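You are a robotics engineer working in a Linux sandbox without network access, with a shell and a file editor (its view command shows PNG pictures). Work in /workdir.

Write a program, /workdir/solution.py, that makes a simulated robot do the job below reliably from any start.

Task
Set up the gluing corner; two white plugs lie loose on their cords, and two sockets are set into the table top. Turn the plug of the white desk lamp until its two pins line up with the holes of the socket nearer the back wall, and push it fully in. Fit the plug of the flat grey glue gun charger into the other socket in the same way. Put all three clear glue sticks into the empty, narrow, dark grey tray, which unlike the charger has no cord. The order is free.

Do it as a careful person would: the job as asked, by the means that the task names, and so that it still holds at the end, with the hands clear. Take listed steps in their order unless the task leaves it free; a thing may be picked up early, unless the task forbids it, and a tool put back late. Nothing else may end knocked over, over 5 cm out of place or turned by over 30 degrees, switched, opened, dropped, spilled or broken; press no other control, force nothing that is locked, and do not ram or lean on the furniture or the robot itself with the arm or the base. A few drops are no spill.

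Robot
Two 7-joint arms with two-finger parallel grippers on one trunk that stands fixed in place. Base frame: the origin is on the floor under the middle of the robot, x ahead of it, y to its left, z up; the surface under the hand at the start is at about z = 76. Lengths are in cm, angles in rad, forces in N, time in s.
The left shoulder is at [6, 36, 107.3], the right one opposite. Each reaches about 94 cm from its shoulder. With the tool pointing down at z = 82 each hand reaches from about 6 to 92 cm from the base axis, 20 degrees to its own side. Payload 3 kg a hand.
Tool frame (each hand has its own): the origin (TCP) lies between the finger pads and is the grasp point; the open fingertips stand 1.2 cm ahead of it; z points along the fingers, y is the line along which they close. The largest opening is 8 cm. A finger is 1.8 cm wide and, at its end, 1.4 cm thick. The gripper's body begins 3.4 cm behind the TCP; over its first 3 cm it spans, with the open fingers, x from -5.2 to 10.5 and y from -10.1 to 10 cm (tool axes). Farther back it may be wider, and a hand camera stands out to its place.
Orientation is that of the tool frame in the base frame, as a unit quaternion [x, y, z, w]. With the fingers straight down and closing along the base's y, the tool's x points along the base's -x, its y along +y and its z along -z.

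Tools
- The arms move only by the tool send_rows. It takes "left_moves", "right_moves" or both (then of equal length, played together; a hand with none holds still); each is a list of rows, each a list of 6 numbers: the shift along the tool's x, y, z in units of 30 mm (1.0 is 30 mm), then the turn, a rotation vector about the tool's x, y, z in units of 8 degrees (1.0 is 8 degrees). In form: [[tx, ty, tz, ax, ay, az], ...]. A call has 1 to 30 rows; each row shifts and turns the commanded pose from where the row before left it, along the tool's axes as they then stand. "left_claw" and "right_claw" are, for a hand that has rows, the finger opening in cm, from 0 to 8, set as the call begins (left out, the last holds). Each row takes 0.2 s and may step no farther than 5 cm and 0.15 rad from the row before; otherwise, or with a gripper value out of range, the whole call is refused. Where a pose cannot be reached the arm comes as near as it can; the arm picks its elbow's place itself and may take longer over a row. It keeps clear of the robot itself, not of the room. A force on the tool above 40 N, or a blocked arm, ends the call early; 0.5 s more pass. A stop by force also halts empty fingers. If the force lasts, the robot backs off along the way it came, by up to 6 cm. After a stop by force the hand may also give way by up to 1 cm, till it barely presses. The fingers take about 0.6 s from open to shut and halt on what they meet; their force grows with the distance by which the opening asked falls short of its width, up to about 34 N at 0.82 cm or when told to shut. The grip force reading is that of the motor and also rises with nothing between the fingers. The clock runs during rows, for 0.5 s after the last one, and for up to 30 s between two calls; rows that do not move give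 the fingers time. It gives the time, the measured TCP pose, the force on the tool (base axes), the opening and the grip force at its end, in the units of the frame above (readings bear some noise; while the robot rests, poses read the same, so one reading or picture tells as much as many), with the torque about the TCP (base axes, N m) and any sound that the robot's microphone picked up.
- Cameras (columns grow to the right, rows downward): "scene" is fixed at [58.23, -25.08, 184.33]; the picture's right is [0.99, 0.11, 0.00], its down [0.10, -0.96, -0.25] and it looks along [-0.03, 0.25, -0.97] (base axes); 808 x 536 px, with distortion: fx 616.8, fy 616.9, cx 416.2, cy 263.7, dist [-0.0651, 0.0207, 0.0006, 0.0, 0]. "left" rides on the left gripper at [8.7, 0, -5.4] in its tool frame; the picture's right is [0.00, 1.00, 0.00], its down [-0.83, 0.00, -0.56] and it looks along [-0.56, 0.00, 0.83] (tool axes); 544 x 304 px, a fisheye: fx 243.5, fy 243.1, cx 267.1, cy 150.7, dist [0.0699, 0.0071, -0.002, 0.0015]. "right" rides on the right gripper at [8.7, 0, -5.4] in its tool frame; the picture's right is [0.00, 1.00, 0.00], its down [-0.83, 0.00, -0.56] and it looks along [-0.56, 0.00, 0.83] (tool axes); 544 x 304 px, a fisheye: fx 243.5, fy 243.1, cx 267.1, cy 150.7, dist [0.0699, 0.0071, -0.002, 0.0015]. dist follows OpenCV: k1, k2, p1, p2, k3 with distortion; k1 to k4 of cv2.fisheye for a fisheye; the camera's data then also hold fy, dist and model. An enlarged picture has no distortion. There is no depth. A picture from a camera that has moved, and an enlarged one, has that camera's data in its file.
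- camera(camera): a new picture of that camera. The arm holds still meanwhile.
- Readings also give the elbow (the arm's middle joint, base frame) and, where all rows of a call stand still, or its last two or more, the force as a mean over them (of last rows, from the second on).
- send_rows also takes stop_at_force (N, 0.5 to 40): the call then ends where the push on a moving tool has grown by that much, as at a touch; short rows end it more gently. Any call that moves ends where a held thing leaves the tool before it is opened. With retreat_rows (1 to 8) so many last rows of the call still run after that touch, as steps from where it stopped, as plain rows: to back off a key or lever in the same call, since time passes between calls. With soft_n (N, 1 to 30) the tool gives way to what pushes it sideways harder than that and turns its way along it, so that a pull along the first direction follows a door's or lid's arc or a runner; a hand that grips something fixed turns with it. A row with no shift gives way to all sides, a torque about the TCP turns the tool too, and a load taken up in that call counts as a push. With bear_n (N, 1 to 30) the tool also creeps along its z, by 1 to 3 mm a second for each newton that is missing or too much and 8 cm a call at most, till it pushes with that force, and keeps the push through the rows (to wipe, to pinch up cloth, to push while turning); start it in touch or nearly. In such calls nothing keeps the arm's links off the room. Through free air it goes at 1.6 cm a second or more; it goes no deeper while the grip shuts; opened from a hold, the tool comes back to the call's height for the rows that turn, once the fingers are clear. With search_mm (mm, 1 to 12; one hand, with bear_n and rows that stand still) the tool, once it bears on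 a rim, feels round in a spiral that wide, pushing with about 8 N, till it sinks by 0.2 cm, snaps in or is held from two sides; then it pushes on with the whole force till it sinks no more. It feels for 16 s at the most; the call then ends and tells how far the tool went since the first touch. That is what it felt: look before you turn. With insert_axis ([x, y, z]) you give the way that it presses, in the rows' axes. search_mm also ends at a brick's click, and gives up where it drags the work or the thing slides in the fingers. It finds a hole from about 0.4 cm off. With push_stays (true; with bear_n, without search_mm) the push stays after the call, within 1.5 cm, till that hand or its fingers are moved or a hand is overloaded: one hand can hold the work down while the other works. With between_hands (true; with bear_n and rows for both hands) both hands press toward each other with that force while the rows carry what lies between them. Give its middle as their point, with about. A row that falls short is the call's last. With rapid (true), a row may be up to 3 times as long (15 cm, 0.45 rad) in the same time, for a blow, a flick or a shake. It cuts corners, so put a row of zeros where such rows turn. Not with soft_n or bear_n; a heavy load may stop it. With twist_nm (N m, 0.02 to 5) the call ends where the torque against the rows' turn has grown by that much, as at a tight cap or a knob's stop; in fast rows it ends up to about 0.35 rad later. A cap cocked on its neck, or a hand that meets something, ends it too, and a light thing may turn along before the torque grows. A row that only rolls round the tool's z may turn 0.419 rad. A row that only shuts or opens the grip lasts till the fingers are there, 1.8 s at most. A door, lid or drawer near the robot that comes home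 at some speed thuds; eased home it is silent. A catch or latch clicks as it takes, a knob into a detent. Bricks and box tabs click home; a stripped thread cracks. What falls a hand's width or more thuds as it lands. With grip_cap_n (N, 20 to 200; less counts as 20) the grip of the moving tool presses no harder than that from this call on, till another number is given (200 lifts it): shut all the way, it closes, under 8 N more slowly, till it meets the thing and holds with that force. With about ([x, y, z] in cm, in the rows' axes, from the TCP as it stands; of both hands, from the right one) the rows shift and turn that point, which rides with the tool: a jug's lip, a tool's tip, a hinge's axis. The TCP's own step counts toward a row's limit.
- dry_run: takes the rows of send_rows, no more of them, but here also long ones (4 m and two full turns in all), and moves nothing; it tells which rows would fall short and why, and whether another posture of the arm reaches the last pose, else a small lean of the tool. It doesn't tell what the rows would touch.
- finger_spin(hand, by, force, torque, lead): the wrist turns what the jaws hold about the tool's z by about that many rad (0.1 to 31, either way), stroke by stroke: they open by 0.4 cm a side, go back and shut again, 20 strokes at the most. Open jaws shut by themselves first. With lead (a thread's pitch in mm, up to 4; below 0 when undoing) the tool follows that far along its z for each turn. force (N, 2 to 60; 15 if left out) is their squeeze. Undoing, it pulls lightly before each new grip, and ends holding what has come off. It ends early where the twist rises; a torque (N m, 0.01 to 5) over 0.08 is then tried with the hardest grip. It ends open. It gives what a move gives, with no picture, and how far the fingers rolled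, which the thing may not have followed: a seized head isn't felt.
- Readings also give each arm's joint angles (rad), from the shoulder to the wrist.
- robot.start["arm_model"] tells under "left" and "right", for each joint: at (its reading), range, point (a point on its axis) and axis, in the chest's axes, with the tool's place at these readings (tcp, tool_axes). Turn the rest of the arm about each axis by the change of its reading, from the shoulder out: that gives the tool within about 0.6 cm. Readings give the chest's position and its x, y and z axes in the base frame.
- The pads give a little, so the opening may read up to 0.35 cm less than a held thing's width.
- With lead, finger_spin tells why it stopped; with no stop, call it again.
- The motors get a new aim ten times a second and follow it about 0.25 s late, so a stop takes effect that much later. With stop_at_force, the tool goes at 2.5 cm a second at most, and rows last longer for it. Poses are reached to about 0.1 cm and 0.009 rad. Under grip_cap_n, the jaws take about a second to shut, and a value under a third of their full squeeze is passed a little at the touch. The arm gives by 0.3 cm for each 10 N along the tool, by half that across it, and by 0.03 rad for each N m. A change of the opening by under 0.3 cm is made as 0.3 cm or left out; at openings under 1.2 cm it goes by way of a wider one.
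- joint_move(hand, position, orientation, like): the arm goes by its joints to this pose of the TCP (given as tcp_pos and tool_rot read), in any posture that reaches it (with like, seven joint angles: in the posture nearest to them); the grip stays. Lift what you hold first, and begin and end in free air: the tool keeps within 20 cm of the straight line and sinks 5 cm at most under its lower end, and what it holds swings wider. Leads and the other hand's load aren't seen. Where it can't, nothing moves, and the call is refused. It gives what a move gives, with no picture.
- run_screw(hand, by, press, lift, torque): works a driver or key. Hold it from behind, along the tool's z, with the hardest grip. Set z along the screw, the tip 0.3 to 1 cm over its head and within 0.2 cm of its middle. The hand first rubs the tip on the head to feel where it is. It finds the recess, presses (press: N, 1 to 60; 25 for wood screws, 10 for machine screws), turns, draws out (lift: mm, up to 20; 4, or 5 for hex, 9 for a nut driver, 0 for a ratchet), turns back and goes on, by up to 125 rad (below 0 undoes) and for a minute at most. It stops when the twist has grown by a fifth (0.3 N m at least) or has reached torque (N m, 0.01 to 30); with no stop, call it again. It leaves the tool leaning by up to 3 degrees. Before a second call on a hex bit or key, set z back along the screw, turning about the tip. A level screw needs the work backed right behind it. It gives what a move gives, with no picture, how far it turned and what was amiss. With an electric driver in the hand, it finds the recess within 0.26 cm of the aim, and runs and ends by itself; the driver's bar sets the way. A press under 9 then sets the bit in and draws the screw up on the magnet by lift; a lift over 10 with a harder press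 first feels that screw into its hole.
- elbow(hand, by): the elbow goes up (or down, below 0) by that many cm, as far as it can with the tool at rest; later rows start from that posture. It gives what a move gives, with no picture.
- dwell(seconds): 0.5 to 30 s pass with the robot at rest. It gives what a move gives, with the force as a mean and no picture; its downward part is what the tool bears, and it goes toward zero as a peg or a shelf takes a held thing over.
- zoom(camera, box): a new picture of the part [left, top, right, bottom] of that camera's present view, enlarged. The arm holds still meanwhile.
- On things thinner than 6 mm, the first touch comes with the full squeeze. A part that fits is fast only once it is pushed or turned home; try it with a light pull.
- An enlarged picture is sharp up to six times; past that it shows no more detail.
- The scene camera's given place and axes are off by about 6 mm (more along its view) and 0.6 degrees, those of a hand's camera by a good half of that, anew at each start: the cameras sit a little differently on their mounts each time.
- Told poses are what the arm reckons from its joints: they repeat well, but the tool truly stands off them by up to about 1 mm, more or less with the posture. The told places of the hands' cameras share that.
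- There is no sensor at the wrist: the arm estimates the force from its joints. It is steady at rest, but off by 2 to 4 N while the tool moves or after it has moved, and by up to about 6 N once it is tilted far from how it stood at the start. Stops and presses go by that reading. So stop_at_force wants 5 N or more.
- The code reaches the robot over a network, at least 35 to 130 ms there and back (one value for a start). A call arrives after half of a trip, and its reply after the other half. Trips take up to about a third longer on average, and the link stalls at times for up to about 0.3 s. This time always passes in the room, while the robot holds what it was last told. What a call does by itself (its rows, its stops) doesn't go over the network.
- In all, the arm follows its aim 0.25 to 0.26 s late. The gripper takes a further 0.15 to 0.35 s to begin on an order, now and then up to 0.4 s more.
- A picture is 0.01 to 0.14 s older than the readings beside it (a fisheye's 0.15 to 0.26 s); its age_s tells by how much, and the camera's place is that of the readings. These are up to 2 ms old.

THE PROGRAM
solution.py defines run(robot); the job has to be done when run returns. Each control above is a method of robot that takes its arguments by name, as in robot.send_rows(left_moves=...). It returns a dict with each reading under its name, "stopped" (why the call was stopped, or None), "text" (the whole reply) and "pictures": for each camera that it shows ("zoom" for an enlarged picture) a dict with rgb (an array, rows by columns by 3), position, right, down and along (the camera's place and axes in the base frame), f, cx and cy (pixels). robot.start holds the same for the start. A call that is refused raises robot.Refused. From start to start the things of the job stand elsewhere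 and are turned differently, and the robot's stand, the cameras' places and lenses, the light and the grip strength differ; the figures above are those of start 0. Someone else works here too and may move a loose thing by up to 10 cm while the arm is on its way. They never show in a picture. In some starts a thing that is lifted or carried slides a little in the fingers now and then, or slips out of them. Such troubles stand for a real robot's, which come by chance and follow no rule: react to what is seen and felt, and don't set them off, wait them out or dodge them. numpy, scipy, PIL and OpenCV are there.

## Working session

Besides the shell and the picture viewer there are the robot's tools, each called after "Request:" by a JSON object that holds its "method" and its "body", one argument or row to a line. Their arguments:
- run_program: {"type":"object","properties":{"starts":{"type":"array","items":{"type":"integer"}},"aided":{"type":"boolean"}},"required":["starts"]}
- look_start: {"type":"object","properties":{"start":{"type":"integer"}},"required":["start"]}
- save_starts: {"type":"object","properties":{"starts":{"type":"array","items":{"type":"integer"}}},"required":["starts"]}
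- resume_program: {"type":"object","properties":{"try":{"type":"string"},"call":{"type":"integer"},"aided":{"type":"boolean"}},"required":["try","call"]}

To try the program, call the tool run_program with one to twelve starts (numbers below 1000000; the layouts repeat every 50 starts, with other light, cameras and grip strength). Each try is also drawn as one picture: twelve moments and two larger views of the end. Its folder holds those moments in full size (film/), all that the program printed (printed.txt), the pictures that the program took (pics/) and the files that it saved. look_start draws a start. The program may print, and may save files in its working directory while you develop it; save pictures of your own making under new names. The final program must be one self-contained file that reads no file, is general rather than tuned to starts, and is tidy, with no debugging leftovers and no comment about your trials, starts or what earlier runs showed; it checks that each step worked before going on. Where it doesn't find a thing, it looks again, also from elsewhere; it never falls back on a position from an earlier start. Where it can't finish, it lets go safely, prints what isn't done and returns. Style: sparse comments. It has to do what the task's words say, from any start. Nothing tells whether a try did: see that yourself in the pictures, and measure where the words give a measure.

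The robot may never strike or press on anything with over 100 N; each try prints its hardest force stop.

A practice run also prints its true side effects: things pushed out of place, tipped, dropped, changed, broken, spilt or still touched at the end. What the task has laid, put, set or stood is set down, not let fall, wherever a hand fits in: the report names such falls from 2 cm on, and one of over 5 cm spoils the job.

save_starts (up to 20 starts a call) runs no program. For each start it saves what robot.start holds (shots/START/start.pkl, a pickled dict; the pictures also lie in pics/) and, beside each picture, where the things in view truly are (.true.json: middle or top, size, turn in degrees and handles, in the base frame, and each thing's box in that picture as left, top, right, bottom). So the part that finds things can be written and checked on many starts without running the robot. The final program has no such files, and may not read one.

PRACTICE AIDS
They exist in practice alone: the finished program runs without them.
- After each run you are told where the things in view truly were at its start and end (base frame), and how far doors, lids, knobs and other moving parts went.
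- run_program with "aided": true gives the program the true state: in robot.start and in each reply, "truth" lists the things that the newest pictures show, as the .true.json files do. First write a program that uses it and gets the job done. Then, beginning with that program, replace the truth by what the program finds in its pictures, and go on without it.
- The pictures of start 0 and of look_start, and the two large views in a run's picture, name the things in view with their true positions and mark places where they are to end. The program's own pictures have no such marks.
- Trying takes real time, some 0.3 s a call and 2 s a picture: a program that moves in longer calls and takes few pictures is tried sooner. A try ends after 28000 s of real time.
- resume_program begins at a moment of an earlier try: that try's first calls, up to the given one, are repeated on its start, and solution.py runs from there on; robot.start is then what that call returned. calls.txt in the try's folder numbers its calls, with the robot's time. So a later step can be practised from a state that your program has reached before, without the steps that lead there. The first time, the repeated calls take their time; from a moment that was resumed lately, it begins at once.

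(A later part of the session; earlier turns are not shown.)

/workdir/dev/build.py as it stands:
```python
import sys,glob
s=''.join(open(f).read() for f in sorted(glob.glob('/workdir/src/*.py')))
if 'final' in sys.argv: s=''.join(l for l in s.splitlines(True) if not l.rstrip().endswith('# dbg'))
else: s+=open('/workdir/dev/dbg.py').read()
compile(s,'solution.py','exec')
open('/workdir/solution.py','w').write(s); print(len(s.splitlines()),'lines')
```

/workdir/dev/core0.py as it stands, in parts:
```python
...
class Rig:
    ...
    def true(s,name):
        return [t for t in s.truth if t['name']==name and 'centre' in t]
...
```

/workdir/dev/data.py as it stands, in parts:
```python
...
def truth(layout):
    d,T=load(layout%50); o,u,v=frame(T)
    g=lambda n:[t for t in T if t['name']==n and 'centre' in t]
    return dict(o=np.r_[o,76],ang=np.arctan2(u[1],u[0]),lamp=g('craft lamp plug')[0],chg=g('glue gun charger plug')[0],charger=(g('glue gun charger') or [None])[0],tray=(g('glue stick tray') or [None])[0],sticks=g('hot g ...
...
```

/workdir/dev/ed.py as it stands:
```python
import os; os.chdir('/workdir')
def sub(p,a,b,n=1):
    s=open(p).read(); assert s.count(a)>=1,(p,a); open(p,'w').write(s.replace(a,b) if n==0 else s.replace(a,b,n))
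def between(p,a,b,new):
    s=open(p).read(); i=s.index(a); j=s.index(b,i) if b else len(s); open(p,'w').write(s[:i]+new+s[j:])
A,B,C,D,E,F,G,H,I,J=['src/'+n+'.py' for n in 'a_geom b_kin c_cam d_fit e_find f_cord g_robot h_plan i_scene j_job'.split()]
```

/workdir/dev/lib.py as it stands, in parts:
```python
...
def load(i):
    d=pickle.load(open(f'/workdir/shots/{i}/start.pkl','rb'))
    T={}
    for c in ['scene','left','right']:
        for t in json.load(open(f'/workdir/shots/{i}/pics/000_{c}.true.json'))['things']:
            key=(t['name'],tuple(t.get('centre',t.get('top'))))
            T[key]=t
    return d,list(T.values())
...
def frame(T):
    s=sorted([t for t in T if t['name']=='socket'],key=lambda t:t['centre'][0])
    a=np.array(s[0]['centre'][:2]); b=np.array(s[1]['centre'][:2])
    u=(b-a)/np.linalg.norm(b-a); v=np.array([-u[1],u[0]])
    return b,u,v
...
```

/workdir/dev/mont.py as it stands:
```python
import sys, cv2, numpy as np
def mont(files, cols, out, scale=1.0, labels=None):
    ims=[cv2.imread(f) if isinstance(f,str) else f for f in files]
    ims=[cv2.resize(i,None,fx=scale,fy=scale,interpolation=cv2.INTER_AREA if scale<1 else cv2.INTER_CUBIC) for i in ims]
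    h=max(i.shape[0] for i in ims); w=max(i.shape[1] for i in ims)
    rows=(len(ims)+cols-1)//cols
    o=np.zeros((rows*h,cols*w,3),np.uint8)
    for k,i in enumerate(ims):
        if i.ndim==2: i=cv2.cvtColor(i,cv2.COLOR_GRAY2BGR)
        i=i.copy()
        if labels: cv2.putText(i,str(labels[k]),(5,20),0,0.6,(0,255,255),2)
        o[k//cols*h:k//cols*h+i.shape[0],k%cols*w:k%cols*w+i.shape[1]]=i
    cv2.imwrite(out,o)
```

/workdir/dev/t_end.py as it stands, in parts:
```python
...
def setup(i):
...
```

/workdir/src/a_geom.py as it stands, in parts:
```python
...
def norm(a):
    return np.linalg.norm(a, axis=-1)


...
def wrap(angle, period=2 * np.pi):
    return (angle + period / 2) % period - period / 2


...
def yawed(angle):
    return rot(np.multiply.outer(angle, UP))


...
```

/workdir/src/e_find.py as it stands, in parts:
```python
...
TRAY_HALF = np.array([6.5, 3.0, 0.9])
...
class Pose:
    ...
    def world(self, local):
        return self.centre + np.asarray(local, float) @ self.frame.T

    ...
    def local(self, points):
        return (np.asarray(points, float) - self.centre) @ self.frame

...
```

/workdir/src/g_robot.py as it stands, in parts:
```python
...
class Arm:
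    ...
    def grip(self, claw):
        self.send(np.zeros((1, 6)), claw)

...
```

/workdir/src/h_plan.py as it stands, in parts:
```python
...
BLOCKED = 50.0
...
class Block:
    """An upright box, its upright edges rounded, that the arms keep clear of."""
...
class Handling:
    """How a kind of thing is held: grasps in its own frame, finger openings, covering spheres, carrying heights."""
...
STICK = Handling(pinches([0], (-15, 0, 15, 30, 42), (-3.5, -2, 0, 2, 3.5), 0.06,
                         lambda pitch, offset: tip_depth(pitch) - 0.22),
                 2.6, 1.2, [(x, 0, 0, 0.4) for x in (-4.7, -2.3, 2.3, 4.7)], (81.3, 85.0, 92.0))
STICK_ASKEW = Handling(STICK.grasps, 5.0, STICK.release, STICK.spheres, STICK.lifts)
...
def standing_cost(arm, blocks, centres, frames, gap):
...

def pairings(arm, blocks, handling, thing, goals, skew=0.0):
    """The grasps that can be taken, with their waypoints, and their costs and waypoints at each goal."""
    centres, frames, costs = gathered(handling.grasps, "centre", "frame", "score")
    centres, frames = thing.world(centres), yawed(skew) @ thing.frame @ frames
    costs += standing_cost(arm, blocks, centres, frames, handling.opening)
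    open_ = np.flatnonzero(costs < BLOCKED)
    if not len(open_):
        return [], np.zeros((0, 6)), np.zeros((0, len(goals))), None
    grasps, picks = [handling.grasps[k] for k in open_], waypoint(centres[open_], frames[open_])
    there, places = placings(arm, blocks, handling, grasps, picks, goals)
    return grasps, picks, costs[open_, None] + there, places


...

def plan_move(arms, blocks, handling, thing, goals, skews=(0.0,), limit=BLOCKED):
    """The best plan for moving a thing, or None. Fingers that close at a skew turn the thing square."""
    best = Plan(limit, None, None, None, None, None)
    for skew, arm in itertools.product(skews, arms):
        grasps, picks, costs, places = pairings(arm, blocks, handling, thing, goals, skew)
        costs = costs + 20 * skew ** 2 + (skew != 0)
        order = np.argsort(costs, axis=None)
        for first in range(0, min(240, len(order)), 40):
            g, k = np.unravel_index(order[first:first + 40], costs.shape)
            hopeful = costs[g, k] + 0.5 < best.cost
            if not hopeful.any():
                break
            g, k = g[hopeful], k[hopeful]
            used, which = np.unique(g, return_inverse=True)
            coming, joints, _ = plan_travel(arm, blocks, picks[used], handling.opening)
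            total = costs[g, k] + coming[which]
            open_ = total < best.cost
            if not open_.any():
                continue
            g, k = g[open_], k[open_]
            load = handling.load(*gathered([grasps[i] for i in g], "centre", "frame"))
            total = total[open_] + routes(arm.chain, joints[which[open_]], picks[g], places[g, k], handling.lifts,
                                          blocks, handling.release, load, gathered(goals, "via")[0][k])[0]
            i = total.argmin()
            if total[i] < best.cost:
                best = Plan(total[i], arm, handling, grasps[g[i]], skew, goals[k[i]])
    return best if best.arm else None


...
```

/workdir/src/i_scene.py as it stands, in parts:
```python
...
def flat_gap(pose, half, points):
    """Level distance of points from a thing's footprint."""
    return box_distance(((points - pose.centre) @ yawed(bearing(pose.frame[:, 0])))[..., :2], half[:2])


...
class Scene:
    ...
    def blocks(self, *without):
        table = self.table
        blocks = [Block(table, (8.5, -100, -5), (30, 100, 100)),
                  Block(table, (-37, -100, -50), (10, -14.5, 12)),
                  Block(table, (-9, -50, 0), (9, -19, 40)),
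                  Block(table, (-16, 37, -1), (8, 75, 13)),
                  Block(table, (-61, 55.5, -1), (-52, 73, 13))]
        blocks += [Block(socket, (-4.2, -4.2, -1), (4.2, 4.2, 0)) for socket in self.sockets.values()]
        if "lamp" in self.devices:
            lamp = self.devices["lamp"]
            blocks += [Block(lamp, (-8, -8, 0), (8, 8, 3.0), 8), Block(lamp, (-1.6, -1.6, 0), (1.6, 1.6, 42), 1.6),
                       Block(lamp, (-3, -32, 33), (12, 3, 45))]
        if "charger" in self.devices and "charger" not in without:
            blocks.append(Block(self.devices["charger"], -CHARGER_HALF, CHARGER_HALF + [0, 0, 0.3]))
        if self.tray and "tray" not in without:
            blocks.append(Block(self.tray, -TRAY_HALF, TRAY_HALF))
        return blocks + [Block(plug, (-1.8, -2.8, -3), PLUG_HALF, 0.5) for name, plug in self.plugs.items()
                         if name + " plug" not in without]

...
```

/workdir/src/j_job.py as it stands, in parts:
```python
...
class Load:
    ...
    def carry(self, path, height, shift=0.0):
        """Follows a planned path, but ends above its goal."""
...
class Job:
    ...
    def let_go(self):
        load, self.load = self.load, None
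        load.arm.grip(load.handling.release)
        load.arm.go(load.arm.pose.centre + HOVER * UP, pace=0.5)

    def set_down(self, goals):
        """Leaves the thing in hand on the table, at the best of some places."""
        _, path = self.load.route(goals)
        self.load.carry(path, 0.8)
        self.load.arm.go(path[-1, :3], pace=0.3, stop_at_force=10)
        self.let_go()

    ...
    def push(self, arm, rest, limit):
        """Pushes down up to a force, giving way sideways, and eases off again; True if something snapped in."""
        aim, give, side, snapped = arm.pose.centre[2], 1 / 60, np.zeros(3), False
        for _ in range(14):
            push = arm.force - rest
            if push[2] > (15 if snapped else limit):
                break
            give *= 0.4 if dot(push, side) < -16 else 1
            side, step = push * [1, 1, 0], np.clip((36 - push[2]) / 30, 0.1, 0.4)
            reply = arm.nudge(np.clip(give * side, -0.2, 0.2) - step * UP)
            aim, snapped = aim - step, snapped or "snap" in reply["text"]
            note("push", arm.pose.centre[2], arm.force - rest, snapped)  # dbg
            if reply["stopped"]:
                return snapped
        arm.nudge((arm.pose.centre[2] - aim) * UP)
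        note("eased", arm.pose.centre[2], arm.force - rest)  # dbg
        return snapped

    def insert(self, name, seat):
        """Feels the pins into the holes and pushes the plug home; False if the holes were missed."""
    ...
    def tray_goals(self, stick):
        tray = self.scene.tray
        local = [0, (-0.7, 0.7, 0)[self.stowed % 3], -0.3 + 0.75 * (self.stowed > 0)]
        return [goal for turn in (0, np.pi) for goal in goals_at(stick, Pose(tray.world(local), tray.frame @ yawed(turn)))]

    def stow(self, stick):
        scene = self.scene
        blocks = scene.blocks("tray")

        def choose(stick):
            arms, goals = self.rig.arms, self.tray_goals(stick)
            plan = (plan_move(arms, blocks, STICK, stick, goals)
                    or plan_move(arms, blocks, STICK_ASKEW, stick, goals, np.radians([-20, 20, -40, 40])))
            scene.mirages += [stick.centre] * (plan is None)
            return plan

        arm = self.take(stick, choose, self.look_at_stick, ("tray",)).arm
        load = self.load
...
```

```bash
cd /workdir && cat src/b_kin.py | sed -n '1,89p' && cat dev/t_plan.py && cat dev/data.py
```

```text
# ---------------------------------------------------------------- arm model

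class Chain:
    """Kinematics of one arm, for whole batches of postures."""

    def __init__(self, model, chest):
        self.zero = np.array(model["at"])
        self.low, self.high = np.array(model["range"]).T
        self.points = np.array(model["point"]) + chest
        self.axes = unit(model["axis"])
        self.tcp = np.array(model["tcp"]) + chest
        self.frame = Rotation.from_matrix(np.array(model["tool_axes"]).T).as_matrix()
        self.shoulder = self.points[1]
        cross = np.cross(self.axes[:, None], np.eye(3)).transpose(0, 2, 1)
        self.cross, self.cross2 = cross, cross @ cross

    def forward(self, q):
        R, t = np.tile(np.eye(3), (len(q), 1, 1)), np.zeros((len(q), 3))
        sin, cos = np.sin(q - self.zero), np.cos(q - self.zero)
        points, axes = [], []
        for i in range(7):
            points.append(R @ self.points[i] + t)
            axes.append(R @ self.axes[i])
            R = R @ (np.eye(3) + sin[:, i, None, None] * self.cross[i]
                     + (1 - cos[:, i, None, None]) * self.cross2[i])
            t = points[-1] - R @ self.points[i]
        return R @ self.tcp + t, R @ self.frame, np.stack(points, 1), np.stack(axes, 1)

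    def track(self, q, p, R, rounds=3):
        """Least-change joint steps toward a pose, as the arm itself takes them."""
        low, high = self.low + 0.03, self.high - 0.03
        low[3] = 0.47
        for k in range(rounds + 1):
            now_p, now_R, points, axes = self.forward(q)
            slip = np.cross(now_R, R, axis=1).sum(2) / 2
            error = np.concatenate([(p - now_p) / 100, slip], 1)
            if k == rounds:
                return q, np.maximum(norm(p - now_p), 20 * norm(slip))
            J = inv(np.concatenate([np.cross(axes, now_p[:, None] - points) / 100, axes], 2))
            for _ in range(2):
                solved = np.linalg.solve(J @ inv(J) + 2e-5 * np.eye(6), error[..., None])
                step = (inv(J) @ solved)[..., 0]
                free = ((q > low) | (step > 0)) & ((q < high) | (step < 0))
                if free.all():
                    break
                J = J * free[:, None]
            step *= np.minimum(1, 0.25 / (np.abs(step).max(1, keepdims=True) + 1e-9))
            q = np.clip(q + step, low, high)

    def overturn(self, wrist):
        """How far these angles of the last joint lie beyond its range."""
        return np.maximum(self.low[6] - wrist, wrist - self.high[6])

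    def spare_reach(self, p, R):
        """How much farther the arm could stretch with the tool at this pose."""
        z = R[..., 2]
        d = self.shoulder - p + 20.7 * z
        along = dot(d, z)
        return 71.95 - np.hypot(along, norm(d - along[..., None] * z) - 8.8)

    def links(self, q):
        """Spheres (centres, radii) that cover the arm from the shoulder to the flange."""
        p, R, points, axes = self.forward(q)
        shoulder, upper, elbow, wrist = (points[:, i] for i in (1, 2, 3, 5))
        fore = axes[:, 4] * np.sign(dot(axes[:, 4], wrist - elbow))[:, None]
        side, z = axes[:, 5], R[..., 2]
        balls = [(shoulder + f * (upper - shoulder), 6.5) for f in (0.3, 0.55, 0.8)]
        balls += [(elbow + s * axes[:, 3], 6.2) for s in (-5, 0, 5)]
        balls += [(wrist - s * fore, 5.8) for s in (32, 27, 22)]
        balls += [(wrist - s * fore + 8 * side, r) for s, r in ((19, 3.6), (14, 3.4), (9, 3.8), (4, 4.4))]
        balls += [(wrist + s * side, 5.0) for s in (0, 4, 7.5)]
        balls += [(p - s * z, 4.7) for s in (13, 16.5, 20.7, 24.5)]
        return np.stack([c for c, _ in balls], 1), np.array([r for _, r in balls])


def hand_spheres(gap):
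    """Spheres (centres in the tool frame, radii) that cover the hand, its camera and fingers."""
    balls = [(x, y, z, 1.2) for y in (-9, -6.8, -4.5, -2.2, 0, 2.2, 4.5, 6.8, 9)
             for z, w in ((-4.7, 0.8), (-7.2, 1.0), (-9.5, 1.6)) for x in (-w, w)]
    balls += [(x, y, z, 0.6) for x in (-4.7, -3.2) for y in (-1.4, 0, 1.4) for z in (-5.0, -6.4, -7.8)]
    balls += [(9.1, 0, -6.7, 2.2), (6.3, 0, -8.3, 1.0), (-4.6, 4.6, -12.6, 2.8), (-4.6, -4.6, -12.6, 1.0)]
    body = len(balls)
    for s in (-1, 1):
        balls += [(x, s * (gap / 2 + y), z, 0.4) for x in (-0.5, 0.5) for y in (0.4, 1.0) for z in (0.8, 0)]
        balls += [(0, s * (gap / 2 + y), z, r) for y, z, r in ((1.2, -1.2, 0.95), (1.8, -2.5, 1.05))]
    balls = np.array(balls)
    return balls[:, :3], balls[:, 3], body


from t_end import *
def plan(i):
    J,S,V=setup(i); out=[]; t=time.time(); arm=J.rig.arms[0]
    for n in PLUGS:
        own=[n+' plug']+(['charger'] if n=='charger' and S.charger_gap(S.sockets[n].centre)<5 else [])
        B=S.blocks(*own); P=S.plugs[n]; En=S.endings(n,arm.chain.shoulder)
        pl=J.plan_plug(B,n,En,P)
        out.append('NONE' if not pl else '%.1f p%d o%.1f t%d e%.0f%s'%(pl.cost,np.degrees(np.arcsin(pl.grasp.frame[2,0])),norm(pl.grasp.centre[:2]),np.degrees(pl.goal.turn),pl.goal.ending.cost if pl.goal.ending else -1,(' PIVOT' if pl.goal.facing.any() else '')+(' VIA' if not np.isnan(pl.goal.via[0]) else '')+(' FETCH %s'%S.table.local(pl.goal.centre)[:2].round() if pl.handling is PLUG_CORNERS else '')+(' skew %d'%np.degrees(pl.skew) if pl.skew else '')))
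    return '%d %s %.0fs'%(i,' | '.join(out),time.time()-t)
if __name__=='__main__':
  from multiprocessing import Pool
  with Pool(2) as p:
    for r in p.imap(plan,list(map(int,sys.argv[1:])) or range(50)): print(r,flush=True)
import sys,glob,json,os; sys.path.insert(0,'/workdir/dev')
from lib import load,frame
from mont import mont
def src(*names):
    return ''.join(open(f).read() for f in sorted(glob.glob('/workdir/src/*.py')) if not names or os.path.basename(f)[0] in names)
import cv2, numpy as np
def pic(f):
    d=json.load(open(f[:-4]+'.json')); d['rgb']=cv2.imread(f)[...,::-1].copy(); return d
def runpics(run):
    return [(os.path.basename(f)[:-4],pic(f)) for f in sorted(glob.glob(run+'/pics/*.png'))]
def truth(layout):
    d,T=load(layout%50); o,u,v=frame(T)
    g=lambda n:[t for t in T if t['name']==n and 'centre' in t]
    return dict(o=np.r_[o,76],ang=np.arctan2(u[1],u[0]),lamp=g('craft lamp plug')[0],chg=g('glue gun charger plug')[0],charger=(g('glue gun charger') or [None])[0],tray=(g('glue stick tray') or [None])[0],sticks=g('hot glue stick'),start=d)
def u8(x,lo,hi): return np.clip((x-lo)/(hi-lo)*255,0,255).astype(np.uint8)
```

```bash
cd /workdir && cat dev/t_end.py | head -40; python3 - <<'E'
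import sys; sys.path.insert(0,'dev')
from ed import *
sub(H,'''def pairings(arm, blocks, handling, thing, goals, skew=0.0):''','''def pairings(arm, blocks, handling, thing, goals, skew=0.0, container=()):''')
sub(H,'''    costs += standing_cost(arm, blocks, centres, frames, handling.opening)
    open_ = np.flatnonzero''','''    costs += standing_cost(arm, [*blocks, *container], centres, frames, handling.opening)
    open_ = np.flatnonzero''')
sub(H,'''def plan_move(arms, blocks, handling, thing, goals, skews=(0.0,), limit=BLOCKED):
    """The best plan for moving a thing, or None. Fingers that close at a skew turn the thing square."""''','''def plan_move(arms, blocks, handling, thing, goals, skews=(0.0,), limit=BLOCKED, container=()):
    """The best plan for moving a thing, or None.

    Fingers that close at a skew turn the thing square. The container's blocks count only at the grasp."""''')
sub(H,'''pairings(arm, blocks, handling, thing, goals, skew)
        costs = costs + 20''','''pairings(arm, blocks, handling, thing, goals, skew, container)
        costs = costs + 20''')
E
grep -n "STICK" src/*.py | grep -v "STICK_COUNT\|STICK_RADIUS"
```

```text
from replay import *
class FR:
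    def __init__(s,d): s.start=d
def setup(i):
    T=truth(i); J=Job(FR(T['start'])); table=Pose(T['o']+[0,0,.9],yawed(T['ang'])); S=J.scene=Scene(table)
    V=Survey(None,[View(T['start']['pictures']['scene'])])
    P=[Pose(np.r_[T[k]['centre'][:2],79.05],yawed(np.radians(T[k]['yaw'])),0.9) for k in ('lamp','chg')]
    S.plugs=dict(zip(PLUGS,P)); S.plugs_in=lambda v:P
    S.read_lamp(V)
    if 'lamp' not in S.devices and i!=48: S.devices['lamp']=Pose(table.world([-3,25,-.9]),table.frame@yawed(np.pi))
    if T['charger']:
        c=Pose(T['charger']['centre'],yawed(np.radians(T['charger']['yaw']))); S.devices['charger']=c
    else: S.read_boxes(V)
    if T['tray']: S.tray=Pose(T['tray']['centre'],yawed(np.radians(T['tray']['yaw'])))
    S.read_plugs(V)
    for n,p in zip(PLUGS,P):
        if S.plugs.get(n) is not p: S.plugs[n]=p; S.cords[n]=np.zeros((0,3))
    return J,S,V
def one(i):
    J,S,V=setup(i); top=table_view(V,S.table,77.5,0.15,(-60,10),(-18,32))
    im=np.clip((top.rgb/np.median(top.rgb)-0.3)*220,0,255).astype(np.uint8)[...,::-1].copy()
    P=lambda pts:np.rint(top.pixels(pts)).astype(np.int32); out=[]
    for n,col in zip(PLUGS,((0,0,255),(255,0,0))):
        t=time.time(); En=S.endings(n,J.rig.arms[0].chain.shoulder); C,tr,c=Scene.endings.__globals__['DEBUG']; w,k=np.unravel_index(c.argmin(),c.shape)
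        j=C.joints(tr[:,w,k]); cv2.polylines(im,[P(j[-1])],False,col,2); cv2.polylines(im,[P(j[0])],False,(0,200,255),1)
        if n=='charger':
            cv2.polylines(im,[P(j[:,-1])],False,(0,160,0),2); f=Pose(j[-1,-1],yawed(tr[-1,w,k,-1]))
            cv2.polylines(im,[P(f.world(CHARGER_HALF*[[1,1,0],[1,-1,0],[-1,-1,0],[-1,1,0]]))],True,col,1)
        if k: cv2.polylines(im,[P(j[:,0])],False,(255,0,255),1)
        out.append('%s %.1f: '%(n[0],c.min())+' '.join('%d%s=%.0f'%(np.degrees(e.turn),'v'*(e.via is not None),e.cost) for e in sorted(En,key=lambda e:e.cost)[:4]))
    return label(im[::-1].copy(),i,1.1),'%d '%i+' | '.join(out)+' %.1fs'%(time.time()-t)
if __name__=='__main__':
    from multiprocessing import Pool
    with Pool(2) as p: R=p.map(one,eval(sys.argv[1]))
    print('\n'.join(r[1] for r in R)); cols=int(sys.argv[2]); W=1560//cols; sheet([r[0] for r in R],cols,(W,W*50//70))
src/e_find.py:351:    return box_distance(local[:, :2], np.array([STICK_HALF, 0])).mean()
src/e_find.py:379:    fit = ndimage.uniform_filter1d(evidence, int(2 * STICK_HALF / step) + 1, mode="constant")
src/e_find.py:381:    inside = np.abs(along - shift) < STICK_HALF
src/e_find.py:382:    ends = np.abs(np.abs(along - shift) - STICK_HALF - 1.5) < 1.2
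src/h_plan.py:156:STICK = Handling(pinches([0], (-15, 0, 15, 30, 42), (-3.5, -2, 0, 2, 3.5), 0.06,
src/h_plan.py:159:STICK_ASKEW = Handling(STICK.grasps, 5.0, STICK.release, STICK.spheres, STICK.lifts)
src/j_job.py:484:            plan = (plan_move(arms, blocks, STICK, stick, goals)
src/j_job.py:485:                    or plan_move(arms, blocks, STICK_ASKEW, stick, goals, np.radians([-20, 20, -40, 40])))
```

```bash
cd /workdir && python3 - <<'E'
import sys; sys.path.insert(0,'dev')
from ed import *
between(J,'''        blocks = scene.blocks("tray")

        def choose''','''            scene.mirages += [stick.centre] * (plan is None)''','''        blocks, tray_block = scene.blocks("tray"), Block(scene.tray, -TRAY_HALF, TRAY_HALF)

        def choose(stick):
            move = functools.partial(plan_move, self.rig.arms, blocks, thing=stick, goals=self.tray_goals(stick))
            skews = np.radians([0, -20, 20, -40, 40])
            plan = (move(STICK, container=[tray_block]) or move(STICK_NARROW, container=[tray_block])
                    or move(STICK_ASKEW, skews=skews[1:], container=[tray_block]) or move(STICK_NARROW))
''')
sub(H,'''STICK_ASKEW = Handling(STICK.grasps, 5.0, STICK.release, STICK.spheres, STICK.lifts)''','''STICK_NARROW, STICK_ASKEW = (Handling(STICK.grasps, opening, STICK.release, STICK.spheres, STICK.lifts)
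                             for opening in (1.5, 5.0))''')
sub(J,'''            skews = np.radians([0, -20, 20, -40, 40])
''','''            skews = np.radians([-20, 20, -40, 40])
''')
sub(J,"skews=skews[1:]","skews=skews")
E
sed -n '/def stow(self/,/arm = self.take/p' src/j_job.py; cat dev/ed.py
cat > dev/t_stplan.py <<'E'
from t_end import *
def plan(i):
    J,S,V=setup(i); T=truth(i); out=[]; t=time.time()
    if not S.tray: return '%d no tray'%i
    B=S.blocks('tray'); tb=Block(S.tray,-TRAY_HALF,TRAY_HALF)
    for s in T['sticks']:
        P=Pose(np.r_[s['centre'][:2],76.35],yawed(np.radians(s['yaw'])))
        line=P.world(np.outer(np.linspace(-5,5,11),[1,0,0])); g=flat_gap(S.tray,TRAY_HALF,line)
        for k,(h,sk,c) in enumerate(((STICK,(0.,),[tb]),(STICK_NARROW,(0.,),[tb]),(STICK_ASKEW,np.radians([-20,20,-40,40]),[tb]),(STICK_NARROW,(0.,),[]))):
            pl=plan_move(J.rig.arms,B,h,P,J.tray_goals(P),sk,container=c)
            if pl: break
        out.append('gap %.1f/%.1f '%(g.min(),g[5])+('NONE' if not pl else '%s%s %.1f p%d o%.1f'%('*'*k,pl.arm.name[0],pl.cost,np.degrees(np.arcsin(pl.grasp.frame[2,0])),norm(pl.grasp.centre[:2]))))
    return '%d %s'%(i,' | '.join(out))
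if __name__=='__main__':
  from multiprocessing import Pool
  with Pool(2) as p:
    for r in p.imap(plan,list(map(int,sys.argv[1:])) or range(50)): print(r,flush=True)
E
python3 dev/build.py; cd dev; OMP_NUM_THREADS=1 python3 t_stplan.py
```

```text
    def stow(self, stick):
        scene = self.scene
        blocks, tray_block = scene.blocks("tray"), Block(scene.tray, -TRAY_HALF, TRAY_HALF)

        def choose(stick):
            move = functools.partial(plan_move, self.rig.arms, blocks, thing=stick, goals=self.tray_goals(stick))
            skews = np.radians([-20, 20, -40, 40])
            plan = (move(STICK, container=[tray_block]) or move(STICK_NARROW, container=[tray_block])
                    or move(STICK_ASKEW, skews=skews, container=[tray_block]) or move(STICK_NARROW))
            scene.mirages += [stick.centre] * (plan is None)
            return plan

        arm = self.take(stick, choose, self.look_at_stick, ("tray",)).arm
import os; os.chdir('/workdir')
def sub(p,a,b,n=1):
    s=open(p).read(); assert s.count(a)>=1,(p,a); open(p,'w').write(s.replace(a,b) if n==0 else s.replace(a,b,n))
def between(p,a,b,new):
    s=open(p).read(); i=s.index(a); j=s.index(b,i) if b else len(s); open(p,'w').write(s[:i]+new+s[j:])
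A,B,C,D,E,F,G,H,I,J=['src/'+n+'.py' for n in 'a_geom b_kin c_cam d_fit e_find f_cord g_robot h_plan i_scene j_job'.split()]
2356 lines
0 gap 18.1/20.9 l 1.2 p29 o0.0 | gap 6.3/8.0 r 1.3 p29 o0.0 | gap 13.4/14.8 l 1.2 p29 o0.0
1 gap 8.0/11.9 l 1.4 p29 o0.0 | gap 32.5/33.0 l 1.9 p-14 o0.0 | gap 5.3/7.1 l 1.2 p29 o0.0
2 gap 14.6/17.9 l 1.5 p29 o0.0 | gap 10.1/10.1 l 1.2 p29 o0.0 | gap 5.7/6.8 l 1.2 p29 o0.0
3 gap 23.7/28.7 l 2.3 p29 o2.0 | gap 15.1/19.4 l 1.3 p29 o0.0 | gap 4.6/6.3 l 1.5 p29 o0.0
4 gap 5.9/10.8 l 1.4 p29 o0.0 | gap 22.6/27.5 r 1.5 p29 o0.0 | gap 8.2/13.2 r 1.5 p29 o0.0
5 gap 8.0/13.0 r 1.2 p29 o0.0 | gap 18.7/22.3 r 1.4 p29 o0.0 | gap 6.8/8.6 l 1.1 p29 o0.0
6 gap 16.4/21.1 l 1.2 p29 o0.0 | gap 6.7/6.8 r 1.2 p-14 o0.0 | gap 7.5/10.2 l 1.1 p29 o0.0
7 gap 13.5/15.5 l 1.4 p29 o0.0 | gap 3.5/7.4 l 1.4 p29 o0.0 | gap 8.6/13.6 l 1.5 p29 o0.0
8 gap 12.9/13.0 l 1.3 p29 o0.0 | gap 1.9/6.3 r 1.2 p29 o0.0 | gap 10.9/11.1 l 1.4 p29 o0.0
9 gap 23.6/28.5 l 3.9 p42 o2.0 | gap 14.1/17.5 r 1.5 p29 o0.0 | gap 10.5/10.8 l 1.2 p14 o0.0
10 gap 21.2/26.2 r 2.7 p-14 o2.0 | gap 32.2/35.7 r 2.0 p14 o0.0 | gap 9.0/10.9 r 1.3 p29 o0.0
11 gap 14.6/14.6 NONE | gap 2.6/7.4 l 1.3 p29 o0.0 | gap 10.2/14.9 l 1.6 p-14 o0.0
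12 gap 8.5/8.6 r 1.3 p29 o0.0 | gap 6.8/11.8 r 1.5 p29 o0.0 | gap 17.4/18.2 l 1.4 p29 o0.0
13 gap 15.7/16.3 l 1.4 p29 o0.0 | gap 5.8/10.0 r 1.6 p29 o0.0 | gap 10.9/12.4 r 1.5 p29 o0.0
14 gap 10.6/14.2 r 1.8 p29 o2.0 | gap 22.6/26.1 r 1.3 p29 o0.0 | gap 4.3/6.8 l 1.4 p29 o0.0
15 gap 26.8/28.4 l 1.4 p-14 o0.0 | gap 7.0/9.5 r 1.3 p29 o0.0 | gap 13.2/18.1 l 1.2 p29 o0.0
16 gap 19.0/21.8 l 1.3 p29 o0.0 | gap 16.5/17.5 l 1.4 p29 o0.0 | gap 2.4/2.5 r 2.1 p-14 o2.0
17 gap 31.4/32.6 r 1.9 p-14 o0.0 | gap 3.9/8.8 r 2.1 p14 o2.0 | gap 18.9/19.8 l 1.3 p29 o0.0
18 gap 3.5/4.0 l 1.1 p29 o0.0 | gap 9.1/9.6 l 1.2 p29 o0.0 | gap 12.4/13.9 l 1.4 p29 o0.0
19 gap 3.6/5.7 l 1.4 p29 o0.0 | gap 22.1/26.0 l 1.3 p29 o0.0 | gap 5.2/7.8 l 1.2 p29 o0.0
20 gap 5.0/9.9 l 1.2 p29 o0.0 | gap 17.9/20.4 r 1.1 p29 o0.0 | gap 4.8/9.6 l 1.4 p29 o0.0
21 gap 6.7/11.7 l 1.6 p29 o0.0 | gap 23.8/28.2 l 1.7 p29 o0.0 | gap 3.2/6.1 l 1.2 p29 o0.0
22 gap 5.2/7.0 l 1.4 p29 o0.0 | gap 2.8/3.4 l 1.8 p29 o0.0 | gap 4.8/6.4 l 1.1 p29 o0.0
23 gap 14.6/16.2 l 1.5 p29 o0.0 | gap 18.4/18.7 l 1.4 p29 o0.0 | gap 6.6/7.5 l 1.1 p29 o0.0
24 gap 3.2/7.2 l 1.2 p29 o0.0 | gap 26.1/28.6 l 1.4 p29 o0.0 | gap 2.8/3.2 l 1.1 p29 o0.0
25 gap 21.2/26.2 l 1.8 p29 o0.0 | gap 5.6/8.6 r 1.4 p29 o0.0 | gap 4.9/7.7 r 1.2 p29 o0.0
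26 gap 16.2/19.8 l 1.3 p29 o0.0 | gap 4.3/5.4 l 1.2 p29 o0.0 | gap 7.1/11.9 l 1.1 p29 o0.0
27 gap 14.6/15.3 l 1.3 p29 o0.0 | gap 11.9/13.2 r 1.3 p29 o0.0 | gap 4.3/5.1 l 1.2 p29 o0.0
28 gap 15.2/15.2 l 1.3 p-14 o0.0 | gap 8.5/13.2 l 1.3 p29 o0.0 | gap 10.1/14.5 l 1.5 p14 o0.0
29 gap 17.7/22.4 l 1.8 p29 o0.0 | gap 13.9/18.9 r 1.6 p29 o0.0 | gap 6.6/9.0 l 1.1 p29 o0.0
30 gap 3.8/6.4 r 1.2 p29 o0.0 | gap 18.5/21.4 r 1.2 p29 o0.0 | gap 6.6/11.4 l 1.4 p29 o0.0
31 gap 15.4/18.5 l 1.7 p29 o0.0 | gap 4.7/9.0 r 1.3 p29 o0.0 | gap 7.0/12.0 l 1.2 p29 o0.0
32 no tray
33 gap 10.6/15.3 l 4.8 p42 o3.5 | gap 30.5/32.1 r 1.4 p29 o0.0 | gap 12.1/12.5 l 1.3 p29 o0.0
34 gap 29.3/34.2 l 6.2 p-14 o3.5 | gap 12.5/16.0 r 1.5 p29 o0.0 | gap 6.7/11.6 l 1.6 p-14 o0.0
35 gap 25.6/25.7 l 1.6 p-14 o0.0 | gap 17.8/22.8 l 1.3 p29 o0.0 | gap 11.4/14.8 l 1.2 p29 o0.0
36 no tray
37 gap 9.0/13.8 l 1.6 p29 o0.0 | gap 9.7/12.9 l 1.2 p29 o0.0 | gap 3.0/3.1 l 1.9 p14 o0.0
38 gap 7.4/7.6 l 1.2 p29 o0.0 | gap 13.6/16.3 l 1.3 p29 o0.0 | gap 15.6/16.6 l 1.1 p29 o0.0
39 gap 2.0/3.7 r 1.5 p29 o0.0 | gap 22.2/25.0 r 1.2 p29 o0.0 | gap 7.8/9.3 l 1.2 p29 o0.0
40 gap 4.6/6.9 l 1.1 p29 o0.0 | gap 9.2/12.2 l 1.4 p29 o0.0 | gap 11.8/12.6 r 1.2 p29 o0.0
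41 gap 5.2/7.5 l 1.2 p29 o0.0 | gap 12.0/12.2 r 1.4 p29 o0.0 | gap 14.1/18.1 l 1.3 p29 o0.0
42 no tray
43 gap 27.3/31.0 r 1.7 p-14 o0.0 | gap 13.8/18.5 r 1.4 p29 o0.0 | gap 5.8/7.6 r 1.4 p29 o0.0
44 gap 26.3/26.7 l 1.6 p-14 o0.0 | gap 12.5/15.2 r 1.8 p29 o0.0 | gap 8.6/11.0 l 1.7 p14 o0.0
45 gap 20.6/23.6 l 2.7 p29 o0.0 | gap 6.8/11.2 l 1.4 p-14 o0.0 | gap 4.0/4.0 l 1.3 p29 o0.0
46 gap 7.0/11.0 l 1.2 p29 o0.0 | gap 13.4/18.3 l 1.4 p29 o0.0 | gap 2.0/4.0 l 1.2 p29 o0.0
47 gap 8.9/10.9 **r 17.5 p42 o3.5 | gap 23.8/23.9 r 1.3 p29 o0.0 | gap 14.8/14.9 l 1.4 p29 o0.0
48 gap 19.8/24.5 l 1.5 p29 o0.0 | gap 4.4/6.4 l 1.3 p29 o0.0 | gap 4.1/9.0 l 1.2 p29 o0.0
49 no tray
```

```bash
cd /workdir/dev && cat > /tmp/q.py <<'E'
import sys; sys.path.insert(0,'/workdir/dev')
from t_end import *
for i in (11,47,34,33):
    J,S,V=setup(i); T=truth(i)
    print(i,'ang',np.degrees(T['ang']).round(),'tray',S.table.local(S.tray.centre).round(1),'chg',S.table.local(S.devices['charger'].centre).round(1))
    for s in T['sticks']: print('  ',s['centre'],s['yaw'],S.table.local(np.array(s['centre'])).round(1), [norm((np.array(s['centre'])-a.chain.shoulder)[:2]).round() for a in J.rig.arms])
E
python3 /tmp/q.py; cd ..; python3 - <<'E'
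import cv2,numpy as np
a=[cv2.imread(f'/workdir/shots/{i}/pics/000_scene.png') for i in (11,47)]
cv2.imwrite('/workdir/dev/a.png',np.hstack(a))
E
```

```text
11 ang -50.0 tray [-53.   31.3   0. ] chg [-10.5  -3.1   0.2]
   [92.6, 29.7, 76.3] 141.0 [-55.1  53.   -0.6] [np.float64(109.0), np.float64(87.0)]
   [66.1, 5.1, 76.3] -159.0 [-53.4  16.9  -0.6] [np.float64(73.0), np.float64(68.0)]
   [74.8, 32.3, 76.3] -51.0 [-68.6  41.1  -0.6] [np.float64(97.0), np.float64(69.0)]
47 ang -6.0 tray [-64.7  38.6   0. ] chg [-32.5  18.    0.1]
   [32.7, 29.7, 76.3] -61.0 [-63.8  55.4  -0.6] [np.float64(71.0), np.float64(27.0)]
   [29.2, -17.5, 76.3] 167.0 [-62.7   8.1  -0.6] [np.float64(30.0), np.float64(58.0)]
   [44.7, -2.7, 76.3] 43.0 [-48.7  24.4  -0.6] [np.float64(51.0), np.float64(55.0)]
34 ang -46.0 tray [-49.1  19.7   0. ] chg [-32.4  18.    0.1]
   [88.5, 41.6, 76.3] -131.0 [-62.4  54.4  -0.6] [np.float64(113.0), np.float64(83.0)]
   [55.2, -4.2, 76.3] 89.0 [-52.3  -1.3  -0.6] [np.float64(59.0), np.float64(64.0)]
   [70.5, 24.9, 76.3] -96.0 [-62.7  29.9  -0.6] [np.float64(89.0), np.float64(65.0)]
33 ang -1.0 tray [-65.1  33.1   0. ] chg [-34.7   9.8   0.1]
   [30.8, 21.3, 76.3] 74.0 [-63.4  55.1  -0.6] [np.float64(62.0), np.float64(29.0)]
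   [37.9, -38.5, 76.3] -147.0 [-55.7  -4.7  -0.6] [np.float64(32.0), np.float64(81.0)]
   [44.5, -6.1, 76.3] 79.0 [-49.4  27.8  -0.6] [np.float64(49.0), np.float64(57.0)]
```

View /workdir/dev/a.png

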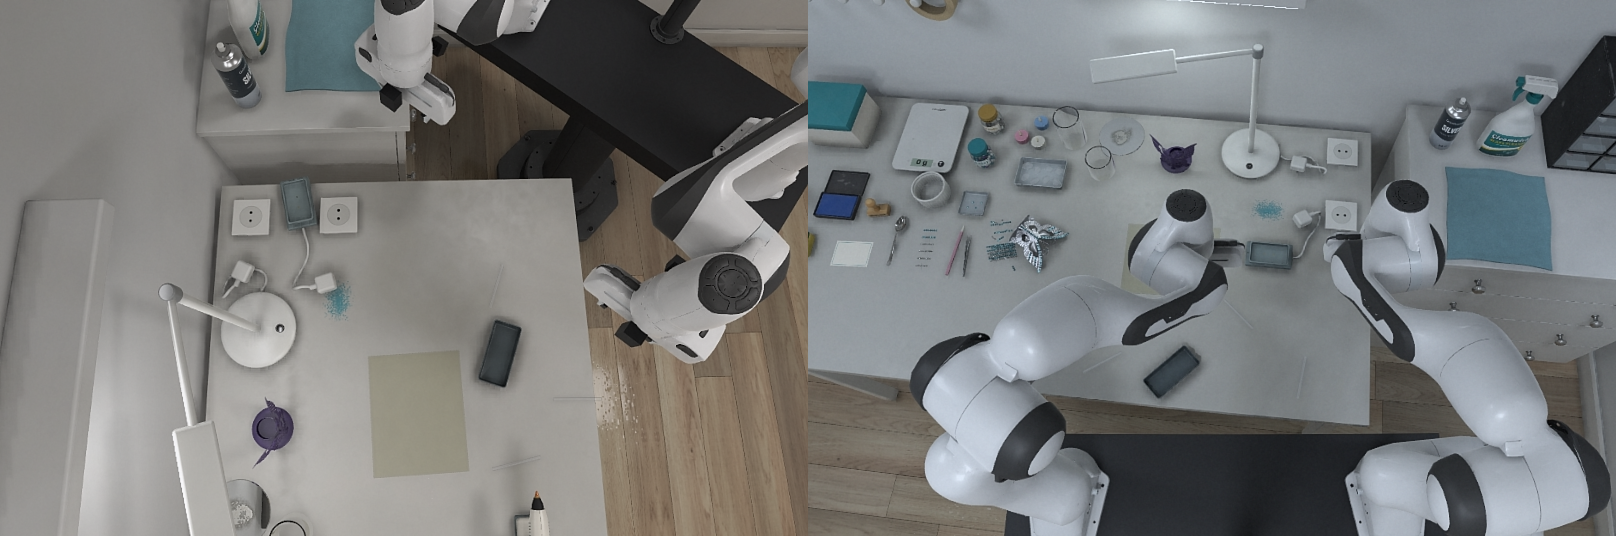

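```bash
cd /workdir/dev && cat > /tmp/q.py <<'E'
import sys; sys.path.insert(0,'/workdir/dev')
from t_end import *
from lib import load,frame
import collections
seen=collections.defaultdict(list)
for i in range(50):
    d,T=load(i); t=truth(i); tab=Pose(t['o'],yawed(t['ang']))
    for x in T:
        if 'centre' in x and x.get('size'):
            l=tab.local(np.array(x['centre']))
            if l[0]<-24 and l[1]>35 and l[1]<90 and 'stick' not in x['name']: seen[x['name']].append((*l.round(1),round(wrap(x['yaw']-np.degrees(t['ang']),360)),*x['size']))
for k,v in seen.items():
    v=np.array(v); print(k,len(v),v.min(0),v.max(0))
E
python3 /tmp/q.py; cd ..; ls -d runs/*_start?11 runs/*_start?47 runs/*_start11 2>/dev/null; python3 - <<'E'
import cv2,numpy as np
a=cv2.imread(f'/workdir/shots/11/pics/000_scene.png')[420:536,450:620]
b=cv2.imread(f'/workdir/shots/16/pics/000_scene.png')
cv2.imwrite('/workdir/dev/a.png',cv2.resize(a,None,fx=4,fy=4,interpolation=cv2.INTER_CUBIC))
E
grep -l "gun" shots/*/pics/000_left.true.json | head -30
```

```text
silicone glue mat 36 [-36.   42.4   0.1 -88.   24.   19.    0.1] [-35.6  42.7   0.1 -87.   24.   19.    0.1]
cordless glue gun 16 [-56.8  63.6   6.4 -91.   15.2   4.6  12.8] [-56.3  64.    6.4 -89.   15.2   4.6  12.8]
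runs/009_start111
runs/016_start211
shots/0/pics/000_left.true.json
shots/1/pics/000_left.true.json
shots/10/pics/000_left.true.json
shots/11/pics/000_left.true.json
shots/12/pics/000_left.true.json
shots/13/pics/000_left.true.json
shots/14/pics/000_left.true.json
shots/15/pics/000_left.true.json
shots/16/pics/000_left.true.json
shots/17/pics/000_left.true.json
shots/18/pics/000_left.true.json
shots/19/pics/000_left.true.json
shots/2/pics/000_left.true.json
shots/20/pics/000_left.true.json
shots/21/pics/000_left.true.json
shots/22/pics/000_left.true.json
shots/23/pics/000_left.true.json
shots/24/pics/000_left.true.json
shots/25/pics/000_left.true.json
shots/26/pics/000_left.true.json
shots/27/pics/000_left.true.json
shots/28/pics/000_left.true.json
shots/29/pics/000_left.true.json
shots/3/pics/000_left.true.json
shots/30/pics/000_left.true.json
shots/31/pics/000_left.true.json
shots/32/pics/000_left.true.json
shots/33/pics/000_left.true.json
shots/34/pics/000_left.true.json
shots/35/pics/000_left.true.json
```

```bash
cd /workdir && grep -A22 "STEP sticks" runs/016_start211/log.txt | grep "plan\|SETB\|STEP" | cut -c1-200 | head -20; python3 - <<'E'
import json,glob,cv2,numpy as np
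ims=[]
for f in sorted(glob.glob('/workdir/shots/*/pics/000_*.true.json')):
    d=json.load(open(f)); T=d if isinstance(d,list) else d.get('things',d)
    for t in T:
        if t['name']=='cordless glue gun' and 'box' in t:
            l,tp,r,b=t['box']; im=cv2.imread(f.replace('.true.json','.png'))
            if l>3 and tp>3 and r<im.shape[1]-3 and b<im.shape[0]-3:
                cx,cy,h=(l+r)//2,(tp+b)//2,max(r-l,b-tp)//2+12
                p=cv2.getRectSubPix(im,(int(2*h),int(2*h)),(cx,cy)); ims.append(cv2.resize(p,(260,260),interpolation=cv2.INTER_CUBIC))
print(len(ims)); ims=ims[:12]+[np.zeros((260,260,3),np.uint8)]*max(0,12-len(ims))
cv2.imwrite('/workdir/dev/a.png',np.vstack([np.hstack(ims[:6]),np.hstack(ims[6:])]))
E
```

```text
[15 9s] STEP sticks
[15 9s] plan left 1.45 grasp [0.00 0.00 1.27] 30.00 skew 0.00 goal [-53.50 31.58 -0.20] turn -0.07
[18 32s] plan left 0.99 grasp [0.00 0.00 1.27] 30.00 skew 0.00 goal [-53.50 31.58 -0.20] turn -0.28
[29 45s] plan left 1.74 grasp [0.00 0.00 1.17] 15.00 skew 0.00 goal [-53.97 31.12 0.55] turn -107.47
[31 51s] plan left 1.50 grasp [0.00 0.00 1.17] 15.00 skew 0.00 goal [-53.97 31.12 0.55] turn -108.82
[42 69s] SETBACK no grasp was found
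[114 194s] STEP sticks
[114 194s] SETBACK no grasp was found
[121 194s] STEP lamp
[121 194s] SETBACK no grasp was found
[128 194s] STEP sticks
[128 194s] SETBACK no grasp was found
[141 246s] STEP lamp
[141 246s] SETBACK no grasp was found
[154 270s] STEP sticks
[154 270s] SETBACK no grasp was found
[161 270s] STEP lamp
[161 270s] SETBACK no grasp was found
[168 270s] STEP sticks
[168 270s] SETBACK no grasp was found
11
```

View /workdir/dev/a.png

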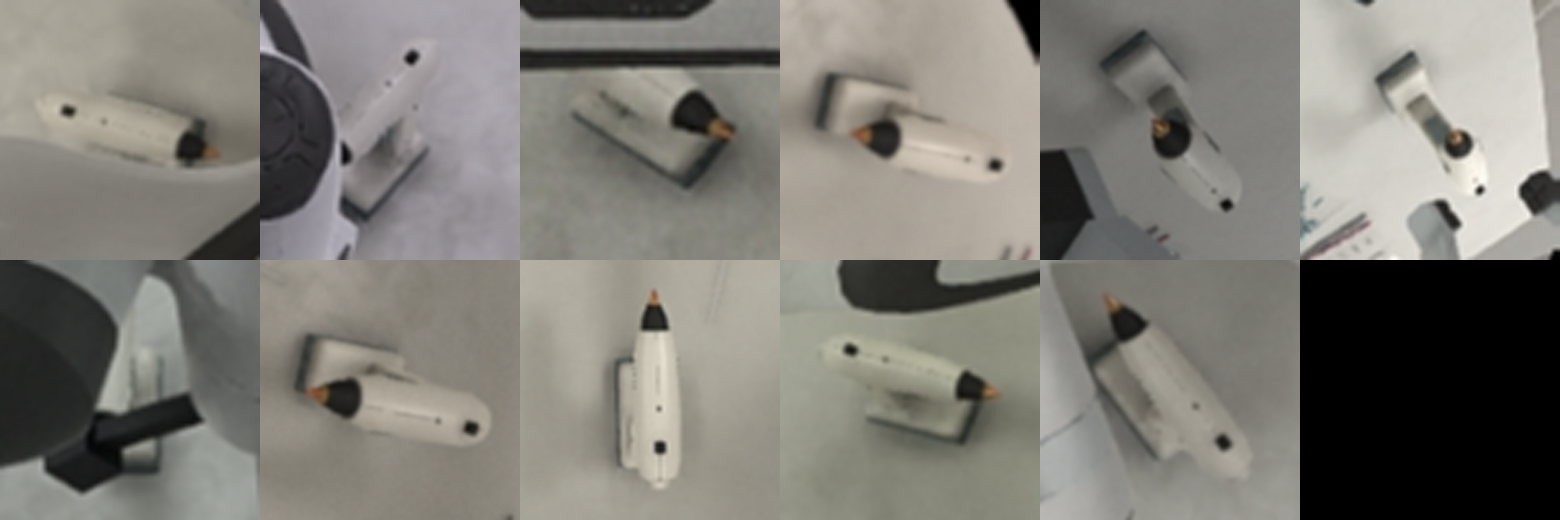

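```bash
cd /workdir && python3 - <<'E'
import sys; sys.path.insert(0,'dev')
from ed import *
sub(I,'''Block(table, (-61, 55.5, -1), (-52, 73, 13))]''','''Block(table, (-59.4, 59, -1), (-53.7, 72, 12.2)),
                  Block(table, (-58.4, 55.6, 6.5), (-54.7, 60, 12.2), 1.5)]''')
sub(J,'''        self.load.carry(path, 0.8)
''','''        self.load.carry(path, 2.5)
''')
sub(J,'''        load = self.load
        if load and load.arm.gap > 0.25:
''','''        load = self.load
        if load:
            load.arm.grip(0)
        if load and load.arm.gap > 0.25:
''')
sub(J,"(15 if snapped else limit)","(22 if snapped else limit)")
E
python3 dev/build.py; cd dev; OMP_NUM_THREADS=1 python3 t_stplan.py 11 47 34 33 9 3
```

```text
2359 lines
11 gap 14.6/14.6 NONE | gap 2.6/7.4 l 1.3 p29 o0.0 | gap 10.2/14.9 l 1.6 p-14 o0.0
47 gap 8.9/10.9 l 5.0 p42 o3.5 | gap 23.8/23.9 r 1.3 p29 o0.0 | gap 14.8/14.9 l 1.4 p29 o0.0
34 gap 29.3/34.2 l 2.0 p29 o0.0 | gap 12.5/16.0 r 1.5 p29 o0.0 | gap 6.7/11.6 l 1.6 p-14 o0.0
33 gap 10.6/15.3 l 1.6 p42 o0.0 | gap 30.5/32.1 r 1.4 p29 o0.0 | gap 12.1/12.5 l 1.3 p29 o0.0
9 gap 23.6/28.5 l 2.2 p42 o0.0 | gap 14.1/17.5 r 1.5 p29 o0.0 | gap 10.5/10.8 l 1.2 p14 o0.0
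3 gap 23.7/28.7 l 1.5 p29 o0.0 | gap 15.1/19.4 l 1.3 p29 o0.0 | gap 4.6/6.3 l 1.5 p29 o0.0
```

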